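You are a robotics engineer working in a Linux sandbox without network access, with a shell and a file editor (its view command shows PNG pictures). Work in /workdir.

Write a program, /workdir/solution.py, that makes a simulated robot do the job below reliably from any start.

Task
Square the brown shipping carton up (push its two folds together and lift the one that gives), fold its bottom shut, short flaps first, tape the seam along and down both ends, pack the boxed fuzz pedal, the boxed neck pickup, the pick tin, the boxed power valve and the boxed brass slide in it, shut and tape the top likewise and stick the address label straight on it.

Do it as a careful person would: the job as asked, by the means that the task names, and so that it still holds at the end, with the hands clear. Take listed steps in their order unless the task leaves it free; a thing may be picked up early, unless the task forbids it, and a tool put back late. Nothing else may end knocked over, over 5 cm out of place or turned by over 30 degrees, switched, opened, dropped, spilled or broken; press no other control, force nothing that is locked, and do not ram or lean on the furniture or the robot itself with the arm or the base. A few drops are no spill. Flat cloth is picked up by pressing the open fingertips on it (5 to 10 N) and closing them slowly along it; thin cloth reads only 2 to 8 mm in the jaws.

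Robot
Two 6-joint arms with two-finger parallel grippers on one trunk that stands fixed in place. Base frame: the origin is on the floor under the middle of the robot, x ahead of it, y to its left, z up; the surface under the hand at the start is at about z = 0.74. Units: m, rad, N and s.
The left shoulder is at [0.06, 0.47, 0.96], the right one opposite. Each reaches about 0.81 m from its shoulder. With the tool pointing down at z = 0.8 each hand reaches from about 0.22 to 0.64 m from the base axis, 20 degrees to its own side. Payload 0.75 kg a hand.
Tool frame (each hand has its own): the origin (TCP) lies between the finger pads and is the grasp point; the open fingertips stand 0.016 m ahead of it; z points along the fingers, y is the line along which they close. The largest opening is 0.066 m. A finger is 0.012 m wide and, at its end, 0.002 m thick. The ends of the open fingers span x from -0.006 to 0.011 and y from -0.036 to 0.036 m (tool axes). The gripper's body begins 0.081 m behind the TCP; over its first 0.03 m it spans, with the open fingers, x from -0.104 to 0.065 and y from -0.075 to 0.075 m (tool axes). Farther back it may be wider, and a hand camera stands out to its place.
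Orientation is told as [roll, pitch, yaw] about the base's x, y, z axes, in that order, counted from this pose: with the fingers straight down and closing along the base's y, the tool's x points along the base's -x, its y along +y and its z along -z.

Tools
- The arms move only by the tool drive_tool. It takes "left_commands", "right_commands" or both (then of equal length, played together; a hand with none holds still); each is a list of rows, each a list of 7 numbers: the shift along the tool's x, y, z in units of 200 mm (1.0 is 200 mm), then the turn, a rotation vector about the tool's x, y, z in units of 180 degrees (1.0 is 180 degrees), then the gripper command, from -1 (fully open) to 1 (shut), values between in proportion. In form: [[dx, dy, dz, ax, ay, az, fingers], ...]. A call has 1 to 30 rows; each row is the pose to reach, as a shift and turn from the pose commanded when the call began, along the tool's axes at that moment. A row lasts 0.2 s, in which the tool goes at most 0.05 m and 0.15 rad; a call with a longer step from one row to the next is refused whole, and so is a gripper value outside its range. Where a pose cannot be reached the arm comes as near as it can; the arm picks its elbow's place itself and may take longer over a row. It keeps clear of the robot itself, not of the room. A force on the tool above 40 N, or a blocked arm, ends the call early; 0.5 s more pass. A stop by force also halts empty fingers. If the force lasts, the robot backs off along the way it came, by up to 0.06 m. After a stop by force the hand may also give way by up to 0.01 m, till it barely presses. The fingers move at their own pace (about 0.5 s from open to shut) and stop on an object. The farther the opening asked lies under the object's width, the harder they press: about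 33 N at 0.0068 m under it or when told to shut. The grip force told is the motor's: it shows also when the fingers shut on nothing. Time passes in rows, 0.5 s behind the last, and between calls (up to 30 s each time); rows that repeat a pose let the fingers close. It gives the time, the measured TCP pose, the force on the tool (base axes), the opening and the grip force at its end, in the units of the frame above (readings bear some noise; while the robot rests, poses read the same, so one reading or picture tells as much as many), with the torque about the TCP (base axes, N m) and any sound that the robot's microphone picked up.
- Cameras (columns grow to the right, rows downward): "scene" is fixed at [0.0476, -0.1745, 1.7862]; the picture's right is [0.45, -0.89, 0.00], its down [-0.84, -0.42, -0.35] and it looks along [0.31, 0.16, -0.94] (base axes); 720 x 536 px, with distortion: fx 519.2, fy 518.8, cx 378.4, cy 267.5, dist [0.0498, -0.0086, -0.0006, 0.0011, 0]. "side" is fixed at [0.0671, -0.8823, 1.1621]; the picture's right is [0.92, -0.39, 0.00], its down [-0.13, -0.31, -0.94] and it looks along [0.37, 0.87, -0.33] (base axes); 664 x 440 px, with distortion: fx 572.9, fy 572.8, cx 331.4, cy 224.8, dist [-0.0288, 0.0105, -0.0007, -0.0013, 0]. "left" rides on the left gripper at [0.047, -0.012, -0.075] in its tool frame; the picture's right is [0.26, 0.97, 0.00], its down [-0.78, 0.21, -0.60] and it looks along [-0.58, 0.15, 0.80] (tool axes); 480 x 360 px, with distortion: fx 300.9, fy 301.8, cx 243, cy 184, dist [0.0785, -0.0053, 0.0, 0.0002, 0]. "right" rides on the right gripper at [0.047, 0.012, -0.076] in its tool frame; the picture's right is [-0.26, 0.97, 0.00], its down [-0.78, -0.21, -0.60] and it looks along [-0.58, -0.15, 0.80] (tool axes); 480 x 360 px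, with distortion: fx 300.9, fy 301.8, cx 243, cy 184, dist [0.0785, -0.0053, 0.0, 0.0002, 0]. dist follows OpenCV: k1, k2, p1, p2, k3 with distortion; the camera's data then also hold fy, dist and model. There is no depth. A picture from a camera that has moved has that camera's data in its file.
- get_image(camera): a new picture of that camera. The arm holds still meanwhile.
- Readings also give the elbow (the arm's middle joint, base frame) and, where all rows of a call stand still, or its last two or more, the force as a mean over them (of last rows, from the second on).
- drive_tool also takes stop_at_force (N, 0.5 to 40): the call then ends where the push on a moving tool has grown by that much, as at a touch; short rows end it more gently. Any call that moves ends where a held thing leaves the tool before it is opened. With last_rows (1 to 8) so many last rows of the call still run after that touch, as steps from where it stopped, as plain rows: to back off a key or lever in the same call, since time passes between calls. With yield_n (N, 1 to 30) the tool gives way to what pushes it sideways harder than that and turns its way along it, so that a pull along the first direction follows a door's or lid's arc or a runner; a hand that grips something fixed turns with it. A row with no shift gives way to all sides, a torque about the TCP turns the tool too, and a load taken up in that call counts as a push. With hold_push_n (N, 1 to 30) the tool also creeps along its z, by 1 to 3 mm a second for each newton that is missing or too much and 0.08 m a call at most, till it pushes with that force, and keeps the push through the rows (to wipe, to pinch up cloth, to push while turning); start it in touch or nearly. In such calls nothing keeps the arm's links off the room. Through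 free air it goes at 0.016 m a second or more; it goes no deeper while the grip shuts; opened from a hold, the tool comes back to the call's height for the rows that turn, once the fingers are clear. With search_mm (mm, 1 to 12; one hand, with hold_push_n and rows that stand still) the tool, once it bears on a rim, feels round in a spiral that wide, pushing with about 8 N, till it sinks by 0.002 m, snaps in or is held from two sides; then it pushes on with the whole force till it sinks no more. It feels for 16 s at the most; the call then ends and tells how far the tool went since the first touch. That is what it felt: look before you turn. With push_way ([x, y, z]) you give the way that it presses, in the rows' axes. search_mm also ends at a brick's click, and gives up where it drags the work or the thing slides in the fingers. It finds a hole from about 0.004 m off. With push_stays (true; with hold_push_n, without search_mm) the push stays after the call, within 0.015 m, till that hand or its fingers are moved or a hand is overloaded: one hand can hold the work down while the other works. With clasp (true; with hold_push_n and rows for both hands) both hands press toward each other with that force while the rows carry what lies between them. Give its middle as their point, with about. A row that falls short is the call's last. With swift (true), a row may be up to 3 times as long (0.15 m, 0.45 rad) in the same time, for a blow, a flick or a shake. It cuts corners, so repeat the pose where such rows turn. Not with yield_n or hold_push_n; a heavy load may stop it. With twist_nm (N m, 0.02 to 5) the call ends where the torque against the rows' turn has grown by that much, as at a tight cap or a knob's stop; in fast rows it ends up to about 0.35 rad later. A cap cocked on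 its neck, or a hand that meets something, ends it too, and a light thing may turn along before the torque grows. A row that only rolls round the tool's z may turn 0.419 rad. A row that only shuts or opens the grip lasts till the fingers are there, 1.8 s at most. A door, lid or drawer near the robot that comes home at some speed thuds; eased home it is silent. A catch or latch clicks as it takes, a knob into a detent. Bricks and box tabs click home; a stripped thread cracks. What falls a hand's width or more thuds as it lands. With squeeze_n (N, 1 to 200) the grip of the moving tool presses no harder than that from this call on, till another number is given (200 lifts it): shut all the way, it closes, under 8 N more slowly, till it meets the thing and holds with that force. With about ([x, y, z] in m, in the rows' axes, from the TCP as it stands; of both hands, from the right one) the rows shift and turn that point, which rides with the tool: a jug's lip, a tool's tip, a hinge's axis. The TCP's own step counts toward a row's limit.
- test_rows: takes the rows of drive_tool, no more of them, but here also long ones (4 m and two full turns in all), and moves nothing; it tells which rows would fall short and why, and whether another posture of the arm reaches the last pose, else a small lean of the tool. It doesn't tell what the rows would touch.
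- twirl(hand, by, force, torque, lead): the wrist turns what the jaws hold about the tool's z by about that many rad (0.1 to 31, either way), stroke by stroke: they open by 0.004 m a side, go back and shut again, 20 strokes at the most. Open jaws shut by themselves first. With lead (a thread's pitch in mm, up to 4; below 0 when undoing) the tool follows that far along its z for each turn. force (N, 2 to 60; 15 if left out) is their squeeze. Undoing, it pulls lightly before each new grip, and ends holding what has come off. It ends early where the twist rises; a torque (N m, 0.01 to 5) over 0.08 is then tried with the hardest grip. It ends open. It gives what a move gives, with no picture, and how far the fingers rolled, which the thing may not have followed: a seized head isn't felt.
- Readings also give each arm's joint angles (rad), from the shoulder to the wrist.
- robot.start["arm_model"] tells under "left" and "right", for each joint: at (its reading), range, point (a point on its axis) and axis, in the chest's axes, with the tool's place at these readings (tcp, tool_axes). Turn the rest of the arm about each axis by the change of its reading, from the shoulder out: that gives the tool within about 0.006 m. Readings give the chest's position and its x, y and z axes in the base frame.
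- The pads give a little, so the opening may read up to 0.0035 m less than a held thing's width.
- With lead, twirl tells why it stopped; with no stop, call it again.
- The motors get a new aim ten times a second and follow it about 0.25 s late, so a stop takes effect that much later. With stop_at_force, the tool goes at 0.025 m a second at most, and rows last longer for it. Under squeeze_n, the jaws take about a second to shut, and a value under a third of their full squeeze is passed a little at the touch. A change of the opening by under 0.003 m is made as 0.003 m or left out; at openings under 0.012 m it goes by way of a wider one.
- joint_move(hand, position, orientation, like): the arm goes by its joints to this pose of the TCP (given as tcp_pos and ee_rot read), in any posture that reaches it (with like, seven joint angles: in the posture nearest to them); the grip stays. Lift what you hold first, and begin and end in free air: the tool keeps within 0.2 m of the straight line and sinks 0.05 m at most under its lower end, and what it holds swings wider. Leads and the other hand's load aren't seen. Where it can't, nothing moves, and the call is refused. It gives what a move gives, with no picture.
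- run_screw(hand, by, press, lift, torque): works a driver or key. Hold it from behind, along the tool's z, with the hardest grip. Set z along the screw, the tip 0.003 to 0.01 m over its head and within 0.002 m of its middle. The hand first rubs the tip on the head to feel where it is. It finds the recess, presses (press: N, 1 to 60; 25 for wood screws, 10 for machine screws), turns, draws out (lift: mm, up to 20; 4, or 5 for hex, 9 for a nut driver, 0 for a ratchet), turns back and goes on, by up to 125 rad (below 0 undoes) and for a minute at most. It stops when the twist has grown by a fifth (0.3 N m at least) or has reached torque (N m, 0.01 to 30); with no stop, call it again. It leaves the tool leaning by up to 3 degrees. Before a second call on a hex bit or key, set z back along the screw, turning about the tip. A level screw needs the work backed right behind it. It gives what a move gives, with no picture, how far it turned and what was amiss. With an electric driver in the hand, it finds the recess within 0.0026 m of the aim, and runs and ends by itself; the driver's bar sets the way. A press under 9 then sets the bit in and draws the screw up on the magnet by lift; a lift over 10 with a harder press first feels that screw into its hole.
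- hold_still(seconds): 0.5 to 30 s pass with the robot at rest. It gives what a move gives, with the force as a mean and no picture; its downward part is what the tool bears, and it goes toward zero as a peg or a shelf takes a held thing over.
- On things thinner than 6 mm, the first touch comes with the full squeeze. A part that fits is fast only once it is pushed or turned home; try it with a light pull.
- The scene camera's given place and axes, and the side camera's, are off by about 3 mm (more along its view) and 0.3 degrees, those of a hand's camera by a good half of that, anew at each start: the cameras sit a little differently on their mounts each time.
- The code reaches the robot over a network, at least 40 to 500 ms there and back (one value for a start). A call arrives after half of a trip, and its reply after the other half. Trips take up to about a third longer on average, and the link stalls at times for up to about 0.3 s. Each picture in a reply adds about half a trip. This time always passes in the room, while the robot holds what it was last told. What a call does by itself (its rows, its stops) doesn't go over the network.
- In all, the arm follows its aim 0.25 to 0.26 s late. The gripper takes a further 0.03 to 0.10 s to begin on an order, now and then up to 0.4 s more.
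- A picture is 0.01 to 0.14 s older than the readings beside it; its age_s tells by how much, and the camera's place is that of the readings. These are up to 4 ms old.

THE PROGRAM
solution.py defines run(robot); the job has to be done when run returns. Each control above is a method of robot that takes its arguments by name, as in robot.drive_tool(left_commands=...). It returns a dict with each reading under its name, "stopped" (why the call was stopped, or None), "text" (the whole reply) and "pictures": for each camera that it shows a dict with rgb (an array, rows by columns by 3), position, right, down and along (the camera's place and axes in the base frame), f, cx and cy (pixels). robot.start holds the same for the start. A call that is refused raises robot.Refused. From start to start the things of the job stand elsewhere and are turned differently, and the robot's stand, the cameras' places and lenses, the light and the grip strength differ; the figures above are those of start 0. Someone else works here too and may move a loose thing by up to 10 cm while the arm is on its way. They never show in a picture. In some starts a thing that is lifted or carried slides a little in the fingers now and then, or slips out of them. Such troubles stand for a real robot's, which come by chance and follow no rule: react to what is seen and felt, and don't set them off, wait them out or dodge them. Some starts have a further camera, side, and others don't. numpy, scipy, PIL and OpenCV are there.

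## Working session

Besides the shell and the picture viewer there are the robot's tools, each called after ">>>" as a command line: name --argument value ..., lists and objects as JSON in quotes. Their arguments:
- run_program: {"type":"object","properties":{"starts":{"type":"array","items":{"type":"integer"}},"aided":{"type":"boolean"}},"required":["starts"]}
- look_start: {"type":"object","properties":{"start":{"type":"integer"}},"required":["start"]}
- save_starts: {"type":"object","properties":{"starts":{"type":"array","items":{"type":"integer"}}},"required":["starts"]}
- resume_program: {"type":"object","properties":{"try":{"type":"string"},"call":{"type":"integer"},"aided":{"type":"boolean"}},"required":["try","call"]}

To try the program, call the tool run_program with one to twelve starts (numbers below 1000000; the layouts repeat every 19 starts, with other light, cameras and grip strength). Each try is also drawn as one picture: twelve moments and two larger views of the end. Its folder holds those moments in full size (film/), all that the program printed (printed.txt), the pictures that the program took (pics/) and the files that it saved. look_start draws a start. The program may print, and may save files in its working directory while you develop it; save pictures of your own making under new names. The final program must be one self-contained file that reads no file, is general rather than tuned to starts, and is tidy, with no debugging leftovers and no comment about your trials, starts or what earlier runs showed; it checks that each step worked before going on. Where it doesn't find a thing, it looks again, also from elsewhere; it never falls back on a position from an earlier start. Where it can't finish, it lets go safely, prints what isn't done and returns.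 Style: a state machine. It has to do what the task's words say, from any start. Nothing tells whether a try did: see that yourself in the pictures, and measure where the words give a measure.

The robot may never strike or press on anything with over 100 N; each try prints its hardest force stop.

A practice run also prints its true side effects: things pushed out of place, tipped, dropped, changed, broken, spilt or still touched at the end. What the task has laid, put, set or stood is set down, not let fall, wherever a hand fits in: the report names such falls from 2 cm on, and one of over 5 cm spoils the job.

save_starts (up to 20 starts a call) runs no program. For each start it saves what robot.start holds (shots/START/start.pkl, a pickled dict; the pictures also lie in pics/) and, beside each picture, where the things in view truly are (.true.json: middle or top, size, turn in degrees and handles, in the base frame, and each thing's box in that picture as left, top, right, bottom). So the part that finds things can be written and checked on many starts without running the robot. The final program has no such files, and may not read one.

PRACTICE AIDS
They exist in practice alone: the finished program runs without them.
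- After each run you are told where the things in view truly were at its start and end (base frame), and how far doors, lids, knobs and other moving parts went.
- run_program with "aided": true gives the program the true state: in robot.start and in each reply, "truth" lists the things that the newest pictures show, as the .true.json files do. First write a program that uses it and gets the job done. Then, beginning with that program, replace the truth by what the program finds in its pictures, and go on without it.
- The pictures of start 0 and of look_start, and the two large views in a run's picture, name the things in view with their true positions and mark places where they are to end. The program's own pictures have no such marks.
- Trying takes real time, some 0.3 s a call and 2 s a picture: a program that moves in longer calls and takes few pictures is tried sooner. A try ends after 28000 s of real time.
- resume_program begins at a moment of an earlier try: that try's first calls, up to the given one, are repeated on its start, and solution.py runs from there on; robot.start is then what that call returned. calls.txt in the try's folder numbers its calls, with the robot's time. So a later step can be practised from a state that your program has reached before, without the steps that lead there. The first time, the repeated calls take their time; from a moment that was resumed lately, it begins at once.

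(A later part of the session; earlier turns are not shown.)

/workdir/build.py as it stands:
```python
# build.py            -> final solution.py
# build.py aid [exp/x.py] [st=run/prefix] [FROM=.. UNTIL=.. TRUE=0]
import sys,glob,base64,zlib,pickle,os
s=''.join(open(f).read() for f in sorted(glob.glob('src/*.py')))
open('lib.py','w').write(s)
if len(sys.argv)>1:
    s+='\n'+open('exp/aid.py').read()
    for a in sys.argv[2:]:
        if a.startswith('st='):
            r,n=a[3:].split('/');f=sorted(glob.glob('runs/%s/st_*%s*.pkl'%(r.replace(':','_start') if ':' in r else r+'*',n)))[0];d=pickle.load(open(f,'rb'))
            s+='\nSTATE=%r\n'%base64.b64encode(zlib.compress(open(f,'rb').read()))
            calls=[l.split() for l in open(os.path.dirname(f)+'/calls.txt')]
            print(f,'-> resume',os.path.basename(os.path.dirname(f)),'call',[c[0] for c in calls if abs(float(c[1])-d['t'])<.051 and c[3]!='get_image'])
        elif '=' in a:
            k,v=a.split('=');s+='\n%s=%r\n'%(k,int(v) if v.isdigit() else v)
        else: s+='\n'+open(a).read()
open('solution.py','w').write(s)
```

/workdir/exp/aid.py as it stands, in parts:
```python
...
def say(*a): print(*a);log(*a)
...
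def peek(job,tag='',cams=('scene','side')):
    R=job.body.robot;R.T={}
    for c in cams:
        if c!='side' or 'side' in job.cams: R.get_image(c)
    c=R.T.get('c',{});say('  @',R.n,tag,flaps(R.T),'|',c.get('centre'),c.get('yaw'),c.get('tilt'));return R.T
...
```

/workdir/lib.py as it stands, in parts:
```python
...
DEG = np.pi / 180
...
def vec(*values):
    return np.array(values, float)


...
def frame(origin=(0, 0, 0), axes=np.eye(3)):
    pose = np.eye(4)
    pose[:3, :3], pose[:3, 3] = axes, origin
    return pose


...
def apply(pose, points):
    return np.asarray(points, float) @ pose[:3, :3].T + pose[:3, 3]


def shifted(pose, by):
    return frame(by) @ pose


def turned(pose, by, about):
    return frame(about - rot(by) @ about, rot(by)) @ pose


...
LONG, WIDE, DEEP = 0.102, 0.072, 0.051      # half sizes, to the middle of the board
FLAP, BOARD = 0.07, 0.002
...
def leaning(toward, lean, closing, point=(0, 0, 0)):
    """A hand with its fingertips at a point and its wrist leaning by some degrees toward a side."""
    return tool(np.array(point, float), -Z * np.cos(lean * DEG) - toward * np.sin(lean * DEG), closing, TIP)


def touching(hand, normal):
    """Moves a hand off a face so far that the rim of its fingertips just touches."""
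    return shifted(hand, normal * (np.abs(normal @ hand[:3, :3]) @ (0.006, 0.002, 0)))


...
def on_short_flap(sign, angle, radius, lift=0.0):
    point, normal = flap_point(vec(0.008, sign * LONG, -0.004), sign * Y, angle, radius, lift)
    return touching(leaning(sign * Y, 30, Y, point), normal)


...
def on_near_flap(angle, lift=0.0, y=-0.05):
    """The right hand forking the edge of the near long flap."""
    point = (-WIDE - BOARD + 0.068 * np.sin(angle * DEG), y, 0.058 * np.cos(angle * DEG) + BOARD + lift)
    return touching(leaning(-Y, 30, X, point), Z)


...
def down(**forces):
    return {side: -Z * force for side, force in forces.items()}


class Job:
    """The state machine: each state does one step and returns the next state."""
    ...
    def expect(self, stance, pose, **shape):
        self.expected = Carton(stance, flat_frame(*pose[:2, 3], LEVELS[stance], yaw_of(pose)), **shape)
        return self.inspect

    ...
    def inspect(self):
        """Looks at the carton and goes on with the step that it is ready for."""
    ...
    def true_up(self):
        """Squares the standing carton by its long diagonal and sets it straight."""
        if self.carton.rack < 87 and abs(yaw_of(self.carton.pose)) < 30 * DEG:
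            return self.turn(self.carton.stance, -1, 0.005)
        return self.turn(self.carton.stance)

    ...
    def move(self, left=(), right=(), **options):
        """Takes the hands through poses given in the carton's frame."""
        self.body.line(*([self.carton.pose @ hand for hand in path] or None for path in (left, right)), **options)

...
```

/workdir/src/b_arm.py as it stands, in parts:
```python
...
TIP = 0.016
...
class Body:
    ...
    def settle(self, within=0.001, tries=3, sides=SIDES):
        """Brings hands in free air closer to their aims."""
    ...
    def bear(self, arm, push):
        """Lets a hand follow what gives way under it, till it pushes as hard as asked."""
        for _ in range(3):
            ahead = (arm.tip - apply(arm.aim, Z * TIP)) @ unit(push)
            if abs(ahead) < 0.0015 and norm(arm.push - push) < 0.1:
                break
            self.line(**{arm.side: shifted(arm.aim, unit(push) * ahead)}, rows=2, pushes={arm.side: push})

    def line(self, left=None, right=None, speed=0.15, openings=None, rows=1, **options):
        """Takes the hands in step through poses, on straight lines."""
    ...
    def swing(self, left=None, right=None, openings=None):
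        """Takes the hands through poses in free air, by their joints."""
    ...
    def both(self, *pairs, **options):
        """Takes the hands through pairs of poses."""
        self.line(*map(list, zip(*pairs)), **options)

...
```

```bash
cd /workdir; cat > exp/v4.py <<'E'
def strad(angle,height,back=0.,aside=0.,y=.068):
    hand = touching(leaning(Y, 35, -X, (-WIDE, y, height)), Z)
    return turned(hand, Y * angle * DEG, vec(-WIDE, 0, -BOARD)) @ frame((0, aside, -back))
def trial(self,deep,y,force,slope):
    body, move, (stance, stand, _, (near, far, *shorts)) = self.body, self.move, self.carton
    most, start = 120, max(0, min(shorts) - 5)
    S=lambda a,h,b=0.,s=0.: strad(a,h,b,s,y)
    def short_flaps(angle, radius, lift=0.0):
        return [stand @ on_short_flap(sign, angle, radius, lift) for sign in (1, -1)]
    body.swing(*(shifted(hand, Z * 0.05) for hand in short_flaps(start, 0.055, 0.08)), openings=dict(left=0, right=0))
    body.both(short_flaps(start, 0.055, 0.03), free=True)
    body.settle()
    body.both(*(short_flaps(angle, 0.055 - angle / 8000) for angle in np.linspace(start, most, 9)), speed=0.08,pushes=down(left=3, right=3))
    move([on_short_flap(1, 90, 0.045, 0.002), on_short_flap(1, 55, 0.05, 0.02)],[on_short_flap(-1, most - 12, 0.042)], speed=0.12, pushes=down(right=3))
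    roll = np.clip(near, 0, 30)
    move([shifted(on_short_flap(1, 55, 0.05, 0.02), Y * 0.06), shifted(S(roll, 0.05), Y * 0.07),S(roll, 0.045)], openings=dict(left=0.03), free=True)
    body.settle(sides=["left"])
    move([S(roll, -0.007)], speed=0.06, pushes=down(left=4))
    move([S(max(roll, 12), -0.007), S(max(roll, 25), deep-.001)], speed=0.08, rows=3,openings=dict(left=[0.02, 0.014]), pushes=down(left=3))
    move([S(30, deep)], rows=5, openings=dict(left=0), pushes=down(left=3), squeeze_n=20)
    move([S(40, deep), S(52, deep)], speed=0.08, pushes=down(left=4))
    peek(self,'pinch')
    move(right=[on_short_flap(-1, 90, 0.042, 0.01), shifted(on_short_flap(-1, 90, 0.042, 0.07), -Y * 0.03),on_near_flap(46, 0.05, -0.1), on_near_flap(46, 0.035)], openings=dict(right=0.032), free=True)
    self.body.settle(sides=["right"])
    self.move(right=[on_near_flap(46, 0.003)], speed=0.05)
    self.move(right=[on_near_flap(49, -0.002)], rows=4, openings=dict(right=0.014), pushes=down(right=force))
    self.body.bear(self.right, -Z * force)
    peek(self,'fork')
    move([S(50, deep, aside=0.005)], rows=4, openings=dict(left=0.02))
    for back in (.01,.02,.04,.08):
        move([S(50, deep, back, .005-min(back,.05)*slope)], speed=0.03,openings=dict(left=.02+min(back,.05)*slope*2))
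        say('     back',back,((self.left.tip-apply(self.left.aim,Z*TIP))*1e3).round(),self.left.force.round())
    peek(self,'out')
    body.line(shifted(self.left.aim, Z * 0.04 + Y * 0.04),[shifted(self.right.aim,(-.01,0,.02)), stand @ on_near_flap(30, 0.06, -0.12)],speed=0.08, openings=dict(right=0.03), free=True)
    self.expect(stance, stand, flaps=(27, far, 88, 80))
def trials(self):
    for v in ((-.006,.068,5,.27),(-.001,.056,5,.27),(-.001,.068,5,.27),(-.006,.068,5,.5),(.003,.05,5,.27)):
        say('== variant',v);trial(self,*v)
        while self.inspect()==self.true_up: self.true_up()
Job.trials=trials
E
python3 build.py aid exp/v4.py st=073:16/fold_short FROM=trials; SRC=0 python3 dry.py 16
```

```text
runs/073_start16/st_01475_fold_short.pkl -> resume 073_start16 call ['89']
start 16 [0.33  0.372] trials   File "solution.py", line 1287, in run
    try: state=state()
  File "solution.py", line 1331, in trials
    say('== variant',v);trial(self,*v)
  File "solution.py", line 1322, in trial
    move([S(50, deep, aside=0.005)], rows=4, openings=dict(left=0.02))
TypeError: trial.<locals>.<lambda>() got an unexpected keyword argument 'aside'
 {'left': array([ 36.,  32.,  91.,  61.,  82., 121.]), 'right': array([ 46.,  17.,  90.,  27.,  53., 124.])}
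```

```bash
cd /workdir; ls; wc -l src/*.py exp/*.py
```

```text
an1.py
an2.py
an3.py
an4.py
build.py
cal1.pkl
cal11.pkl
crop.py
dry.py
ed.py
exp
f2.pkl
g2.pkl
kin.py
last.sh
layouts.pkl
lg.sh
lib.py
mont.py
off.py
old
pics
runs
s1.pkl
shots
sm.sh
solution.py
src
start0
t1.pkl
t1.py
t10a.pkl
t10b.pkl
t10c.pkl
t13a.pkl
t13b.pkl
t2.py
t3.py
t4.py
t8a.pkl
tools.py
tr.py
u1a.pkl
u1b.pkl
u2a.pkl
u2b.pkl
v
vis.py
    97 src/a_geom.py
   302 src/b_arm.py
    76 src/c_view.py
    89 src/d_calib.py
    17 src/e_things.py
     5 src/f_sight.py
    97 src/g_poses.py
   489 src/h_job.py
     7 src/i_run.py
   112 exp/aid.py
    30 exp/cal.py
    57 exp/dbg.py
    20 exp/f1.py
    13 exp/f2.py
    13 exp/fric.py
    42 exp/g1.py
    46 exp/g2.py
    40 exp/g3.py
    49 exp/g4.py
    39 exp/k.py
    14 exp/kp.py
    22 exp/l1.py
    36 exp/m1.py
    53 exp/m2.py
    19 exp/mu.py
    59 exp/o1.py
     9 exp/p.py
    33 exp/s1.py
    30 exp/s2.py
    59 exp/s3.py
    35 exp/s4.py
    27 exp/s4b.py
    11 exp/sq.py
    36 exp/sq2.py
    27 exp/t1.py
    53 exp/t10.py
    46 exp/t11.py
    52 exp/t12.py
    57 exp/t13.py
    15 exp/t2.py
    37 exp/t3.py
    33 exp/t4.py
    40 exp/t5.py
    45 exp/t6.py
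    36 exp/t7.py
    57 exp/t8.py
    42 exp/t9.py
    57 exp/u1.py
    54 exp/u2.py
    48 exp/u3.py
    54 exp/u4.py
    57 exp/u5.py
    23 exp/v1.py
    32 exp/v2.py
    38 exp/v3.py
    40 exp/v4.py
  3026 total
```

```bash
cd /workdir; cat src/a_geom.py src/b_arm.py
```

```text
import collections
import itertools
import re

import cv2
import numpy as np
from scipy.ndimage import map_coordinates
from scipy.optimize import least_squares
from scipy.spatial.transform import Rotation

TABLE = 0.74
X, Y, Z = np.eye(3)
DEG = np.pi / 180
SIDES = ("left", "right")


class Trouble(Exception):
    """A step did not work out."""


# ---------------------------------------------------------------- geometry

def vec(*values):
    return np.array(values, float)


def unit(v):
    return np.asarray(v, float) / np.linalg.norm(v, axis=-1, keepdims=True)


def norm(v):
    return float(np.linalg.norm(v))


def wrap(angle, period=2 * np.pi):
    return (angle + period / 2) % period - period / 2


def rot(v):
    angle = norm(v)
    if angle < 1e-12:
        return np.eye(3)
    x, y, z = np.asarray(v) / angle
    k = np.array([[0, -z, y], [z, 0, -x], [-y, x, 0]])
    return np.eye(3) + np.sin(angle) * k + (1 - np.cos(angle)) * k @ k


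def rotvec(matrix):
    return Rotation.from_matrix(matrix).as_rotvec()


def frame(origin=(0, 0, 0), axes=np.eye(3)):
    pose = np.eye(4)
    pose[:3, :3], pose[:3, 3] = axes, origin
    return pose


def flat_frame(x, y, z, yaw):
    return frame((x, y, z), rot(Z * yaw))


def yaw_of(pose):
    return np.arctan2(pose[1, 0], pose[0, 0])


def inv(pose):
    return frame(-pose[:3, :3].T @ pose[:3, 3], pose[:3, :3].T)


def apply(pose, points):
    return np.asarray(points, float) @ pose[:3, :3].T + pose[:3, 3]


def shifted(pose, by):
    return frame(by) @ pose


def turned(pose, by, about):
    return frame(about - rot(by) @ about, rot(by)) @ pose


def blend(a, b, t):
    turn = rotvec(b[:3, :3] @ a[:3, :3].T)
    return frame(a[:3, 3] + t * (b[:3, 3] - a[:3, 3]), rot(turn * t) @ a[:3, :3])


def gap(a, b):
    """Distance and angle between two poses."""
    return norm(a[:3, 3] - b[:3, 3]), norm(rotvec(a[:3, :3].T @ b[:3, :3]))


def tool(point, along, closing, ahead=0.0):
    """The tool pose that has the place `ahead` of the TCP at `point`."""
    z = unit(along)
    y = unit(closing - z * np.dot(closing, z))
    return frame(point - z * ahead, np.column_stack([np.cross(y, z), y, z]))


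# ---------------------------------------------------------------- arms

JOINTS = [0, 1, 3, 4, 5, 6]
TOOL_DOWN = np.diag([-1.0, 1, -1])
TIP = 0.016
OPENING = 0.066
REACH = 0.578
STIFFNESS = vec(80, 215, 215, 62, 250, 14)


def camera_pose(picture):
    axes = np.column_stack([picture["right"], picture["down"], picture["along"]])
    return frame(picture["position"], Rotation.from_matrix(axes).as_matrix())


class Arm:
    """Kinematics of one arm, with the correction from its readings to its true pose."""

    def __init__(self, start, side):
        model = start["arm_model"][side]
        chest = np.array(start["chest position"])
        self.side = side
        self.sign = 1 if side == "left" else -1
        self.home = np.array(model["at"])[JOINTS]
        self.limits = np.array(model["range"])[JOINTS]
        self.points = np.array(model["point"])[JOINTS] + chest
        self.axes = unit(np.array(model["axis"])[JOINTS])
        axes = Rotation.from_matrix(np.array(model["tool_axes"]).T).as_matrix()
        self.tcp = frame(np.array(model["tcp"]) + chest, axes)
        self.offset = np.zeros(6)
        self.mount = np.eye(4)
        self.grip = -1.0
        self.carry()
        self.read(start)
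        self.resync()
        self.camera = inv(self.reading) @ camera_pose(start["pictures"][side])

    def read(self, reply):
        turn = Rotation.from_euler("xyz", reply[self.side + "_ee_rot"]).as_matrix()
        self.reading = frame(reply[self.side + "_tcp_pos"], turn @ TOOL_DOWN)
        self.q = self.solve(self.reading, np.array(reply[self.side + "_joint angles"])[JOINTS])[0]
        self.force = np.array(reply[self.side + "_ft_force"])
        self.opening = reply[self.side + "_finger_gap"]

    def carry(self, weight=0.0, middle=Z * 0, point=Z * TIP):
        """Tells what the hand bears, and with which point it pushes (both in the tool's frame)."""
        self.weight, self.middle, self.point = weight, middle, point

    def resync(self):
        self.command, self.aim_q = self.reading.copy(), self.q + self.offset
        self.rubbing, self.push = np.zeros(6), np.zeros(3)

    def ordered(self, q, rubbing, push):
        """The pose to order so that the soft, rubbing joints come to q with the fingertips pushing."""
        now, places, axes = self.chain(q - self.offset)
        radius = norm(((now[:3, 3] + places[4]) / 2 - self.points[1])[:2])
        trail = rubbing * vec(0.0045, 0.024 * radius, 0.007, 0.003, 0.003, 0.006)
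        torque = (np.cross(axes, apply(now, self.point) - places) @ push
                  + np.cross(axes, apply(now, self.middle) - places) @ Z * self.weight)
        return self.forward(q - self.offset + trail + torque / STIFFNESS)

    def learn(self, share):
        """In free air, what is left between aim and pose is an error in the tracked command."""
        miss = self.reading @ inv(self.forward(self.aim_q - self.offset))
        self.command = blend(self.command, miss @ self.command, share)

    def chain(self, q):
        """Tool pose, joint places and joint axes at the angles q."""
        turn, shift, places, axes = np.eye(3), np.zeros(3), [], []
        for point, axis, angle in zip(self.points, self.axes, q - self.home):
            places.append(turn @ point + shift)
            axes.append(turn @ axis)
            step = rot(axes[-1] * angle)
            turn, shift = step @ turn, step @ (shift - places[-1]) + places[-1]
        return frame(shift, turn) @ self.tcp, np.array(places), np.array(axes)

    def forward(self, q):
        return self.chain(q)[0]

    def solve(self, pose, q):
        """The joint angles near q for a tool pose, and the error that is left."""
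        for _ in range(40):
            now, places, axes = self.chain(q)
            error = np.r_[pose[:3, 3] - now[:3, 3], 0.2 * rotvec(pose[:3, :3] @ now[:3, :3].T)]
            if norm(error) < 2e-5:
                break
            jac = np.vstack([np.cross(axes, now[:3, 3] - places).T, 0.2 * axes.T])
            step = np.linalg.solve(jac.T @ jac + 1e-5 * np.eye(6), jac.T @ error)
            q = q + step * min(1, 0.4 / np.abs(step).max())
        return q, norm(error)

    def slack(self, q):
        """How far (rad) a posture is from the joints' ends and from a stretched elbow."""
        q = q - self.offset
        stretch = 6 * (REACH - norm(self.chain(q)[1][4] - self.points[1]))
        return min((q - self.limits[:, 0]).min() - 0.04, (self.limits[:, 1] - q).min() - 0.04, stretch)

    def posture(self, pose, wrist_bend=1):
        """The elbow-up posture for a tool pose, with the wrist bent down (1) or up (-1)."""
        wrist = apply(pose, (0, 0, -0.2)) - self.points[1]
        heading = np.arctan2(wrist[1], wrist[0]) * self.axes[0, 2]
        distance = min(norm(wrist), 0.6)
        half = np.arccos(distance / 0.606)
        rise = np.arctan2(wrist[2], norm(wrist[:2]))
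        q = vec(heading, 1.374 - rise - half, 2 * half + 0.197, 0, 0, 0)
        now, _, axes = self.chain(q)
        forearm = now[:3, 2]
        bend = wrist_bend * np.cross(forearm, pose[:3, 2])
        q[4] = wrist_bend * np.arctan2(norm(bend), forearm @ pose[:3, 2])
        q[3] = np.arctan2(axes[3] @ np.cross(axes[4], bend), axes[4] @ bend)
        now, _, axes = self.chain(q)
        q[5] = np.arctan2(axes[5] @ np.cross(now[:3, 1], pose[:3, 1]), now[:3, 1] @ pose[:3, 1])
        q, error = self.solve(pose, q)
        return q if error < 1e-3 else None

    def eased(self, pose):
        """Leans a hand that is just out of reach toward the shoulder, about the point that it works with."""
        point, shoulder = apply(pose, self.point), self.points[1]
        for _ in range(30):
            wrist = apply(pose, (0, 0, -0.2))
            if norm(wrist - shoulder) < REACH:
                break
            pose = turned(pose, unit(np.cross(wrist - point, shoulder - point)) * DEG / 2, point)
        return pose

    def peering(self, hand, target, distance):
        """Shifts a hand so that its camera sees a target above the fingers, from a distance."""
        camera = hand @ self.camera
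        return shifted(hand, target - apply(camera, unit((-0.03, -0.22, 1)) * distance))

    @property
    def pose(self):
        return self.forward(self.q + self.offset)

    @property
    def aim(self):
        return self.forward(self.aim_q)

    @property
    def tip(self):
        return apply(self.pose, Z * TIP)


def grip_for(opening):
    return float(np.clip(1 - 2 * opening / OPENING, -1, 1))


class Body:
    """Moves both arms along paths given in true poses, and takes pictures."""

    def __init__(self, robot):
        self.robot = robot
        self.left, self.right = (Arm(robot.start, side) for side in SIDES)
        self.arms = {"left": self.left, "right": self.right}
        self.scene_fix = np.eye(4)
        self.reply, self.sounds = robot.start, []

    def take(self, reply):
        self.reply = reply
        self.sounds += re.findall(r"[a-z]+", str(reply.get("heard", "")))
        for arm in self.arms.values():
            arm.read(reply)
        return reply

    def play(self, tracks, free=False, pushes=None, holding=False, **options):
        """Runs one list of (joint angles, grip) per arm."""
        count = max(len(track) for track in tracks.values())
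        plans = {}
        for side, track in tracks.items():
            arm = self.arms[side]
            q, rubbing, plans[side] = arm.aim_q, arm.rubbing, []
            ramp = np.zeros((count, 3))
            if pushes and side in pushes:
                ramp = np.linspace(arm.push, pushes[side], count + 1)[1:]
            for (goal, grip), push in zip(track + track[-1:] * count, ramp):
                q, rubbing = goal, np.clip(rubbing + (goal - q) / 0.001, -1, 1)
                plans[side].append((arm.ordered(q, rubbing, push), grip, q, rubbing, push))
        k = 0
        while k < len(plans[side]):
            before = {s: plan[k - 1][0] if k else self.arms[s].command for s, plan in plans.items()}
            if any(d > 0.049 or a > 0.147 for d, a in (gap(before[s], plans[s][k][0]) for s in plans)):
                for side, plan in plans.items():
                    plan.insert(k, (blend(before[side], plan[k][0], 0.5), *plan[k][1:]))
            else:
                k += 1
        first = 0
        while first < k:
            rows = {}
            for side, plan in plans.items():
                arm, part = self.arms[side], plan[first:first + 30]
                steps = [(inv(arm.command) @ pose, grip) for pose, grip, *_ in part]
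                rows[side + "_commands"] = [
                    [float(v) for v in (*(step[:3, 3] / 0.2), *(rotvec(step[:3, :3]) / np.pi), grip)]
                    for step, grip in steps]
                arm.command, arm.grip, arm.aim_q, arm.rubbing, arm.push = part[-1]
            reply = self.take(self.robot.drive_tool(**rows, **options))
            short = [key for key in reply if "out of reach" in key or "short" in key]
            for side in plans:
                if reply["stopped"] or any(side in key for key in short):
                    self.arms[side].resync()
            let_go = re.search(r"row (\d+).*held thing left", reply["stopped"] or "")
            if let_go and not holding:
                first += int(let_go[1]) - 1
                rest = {side: [(q, grip) for _, grip, q, *_ in plan[first:]] for side, plan in plans.items()}
                return self.play(rest, free, pushes, **options)
            if reply["stopped"] or short:
                raise Trouble(reply["stopped"] or short[0])
            first += 30
        if free:
            for side in plans:
                self.arms[side].learn(0.6)

    def settle(self, within=0.001, tries=3, sides=SIDES):
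        """Brings hands in free air closer to their aims."""
        for _ in range(tries):
            tracks = {}
            for side in sides:
                arm = self.arms[side]
                if norm(arm.tip - apply(arm.aim, Z * TIP)) > within:
                    tracks[side] = [(arm.aim_q, arm.grip)]
                    arm.aim_q = arm.q + arm.offset
            if tracks:
                self.play(tracks, free=True)

    def bear(self, arm, push):
        """Lets a hand follow what gives way under it, till it pushes as hard as asked."""
        for _ in range(3):
            ahead = (arm.tip - apply(arm.aim, Z * TIP)) @ unit(push)
            if abs(ahead) < 0.0015 and norm(arm.push - push) < 0.1:
                break
            self.line(**{arm.side: shifted(arm.aim, unit(push) * ahead)}, rows=2, pushes={arm.side: push})

    def line(self, left=None, right=None, speed=0.15, openings=None, rows=1, **options):
        """Takes the hands in step through poses, on straight lines."""
        paths = {side: [self.arms[side].aim] + (path if isinstance(path, list) else [path])
                 for side, path in zip(SIDES, (left, right)) if path is not None}
        legs = max(len(path) for path in paths.values()) - 1
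        paths = {s: p + p[-1:] * (legs + 1 - len(p)) for s, p in paths.items()}
        lengths = [max(max(d / (0.2 * speed), a / min(0.13, speed), 1e-6)
                       for d, a in (gap(p[k], p[k + 1]) for p in paths.values())) for k in range(legs)]
        marks = np.r_[0, np.cumsum(lengths)]
        times = np.interp(np.linspace(0, marks[-1], max(rows, int(marks[-1]) + 1) + 1)[1:], marks, np.arange(legs + 1))
        tracks = {}
        for side, path in paths.items():
            arm = self.arms[side]
            q, tracks[side] = arm.aim_q, []
            grip = [arm.grip]
            if openings and side in openings:
                wanted = openings[side]
                grip = grip + list(map(grip_for, wanted)) if isinstance(wanted, list) else [grip_for(wanted)]
            for t in times:
                k = min(int(t), legs - 1)
                q, error = arm.solve(arm.eased(blend(path[k], path[k + 1], t - k)), q)
                if error > 1e-3 or arm.slack(q) < -0.035:
                    raise Trouble(f"the {side} hand cannot reach along its way")
                tracks[side].append((q, float(np.interp(t, np.arange(len(grip)), grip))))
        self.play(tracks, **options)

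    def swing(self, left=None, right=None, openings=None):
        """Takes the hands through poses in free air, by their joints."""
        tracks = {}
        for side, path in zip(SIDES, (left, right)):
            if path is None:
                continue
            arm = self.arms[side]
            q, tracks[side] = arm.aim_q, []
            grip = grip_for(openings[side]) if openings and side in openings else arm.grip
            for pose in path if isinstance(path, list) else [path]:
                goal = pose if pose.ndim == 1 else arm.posture(arm.eased(pose))
                if goal is None or arm.slack(goal) < -0.035:
                    raise Trouble(f"the {side} hand cannot reach its goal")
                fine = [arm.forward(q + (goal - q) * t) for t in np.linspace(0, 1, 21)]
                size = np.array([gap(a, b) for a, b in zip(fine, fine[1:])]) / (0.046, 0.138)
                count = int(max(20 * size.max(), np.abs(goal - q).max() / 0.2)) + 1
                tracks[side] += [(q + (goal - q) * (k + 1) / count, grip) for k in range(count)]
                q = goal
        self.play(tracks, free=True)
        for side, track in tracks.items():
            arm, goal = self.arms[side], track[-1][0]
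            if np.abs(arm.q + arm.offset - goal).max() > 0.6:
                self.change_posture(arm, goal - arm.offset)

    def change_posture(self, arm, q):
        """Turns the wrist over where the arm has come to its goal in the other posture."""
        pose = arm.forward(q)
        angles = Rotation.from_matrix(pose[:3, :3] @ TOOL_DOWN).as_euler("xyz")
        self.take(self.robot.joint_move(hand=arm.side, position=pose[:3, 3].tolist(), orientation=angles.tolist(),
                                        like=np.insert(q, 2, 0).tolist()))
        arm.resync()

    def both(self, *pairs, **options):
        """Takes the hands through pairs of poses."""
        self.line(*map(list, zip(*pairs)), **options)

    def fingers(self, arm, opening, rows=3, **options):
        """Sets the opening of a hand where it stands."""
        self.play({arm.side: [(arm.aim_q, grip_for(opening))] * rows}, **options)

    def look(self, camera):
        return View(self.robot.get_image(camera=camera)["pictures"][camera], camera, self)
```

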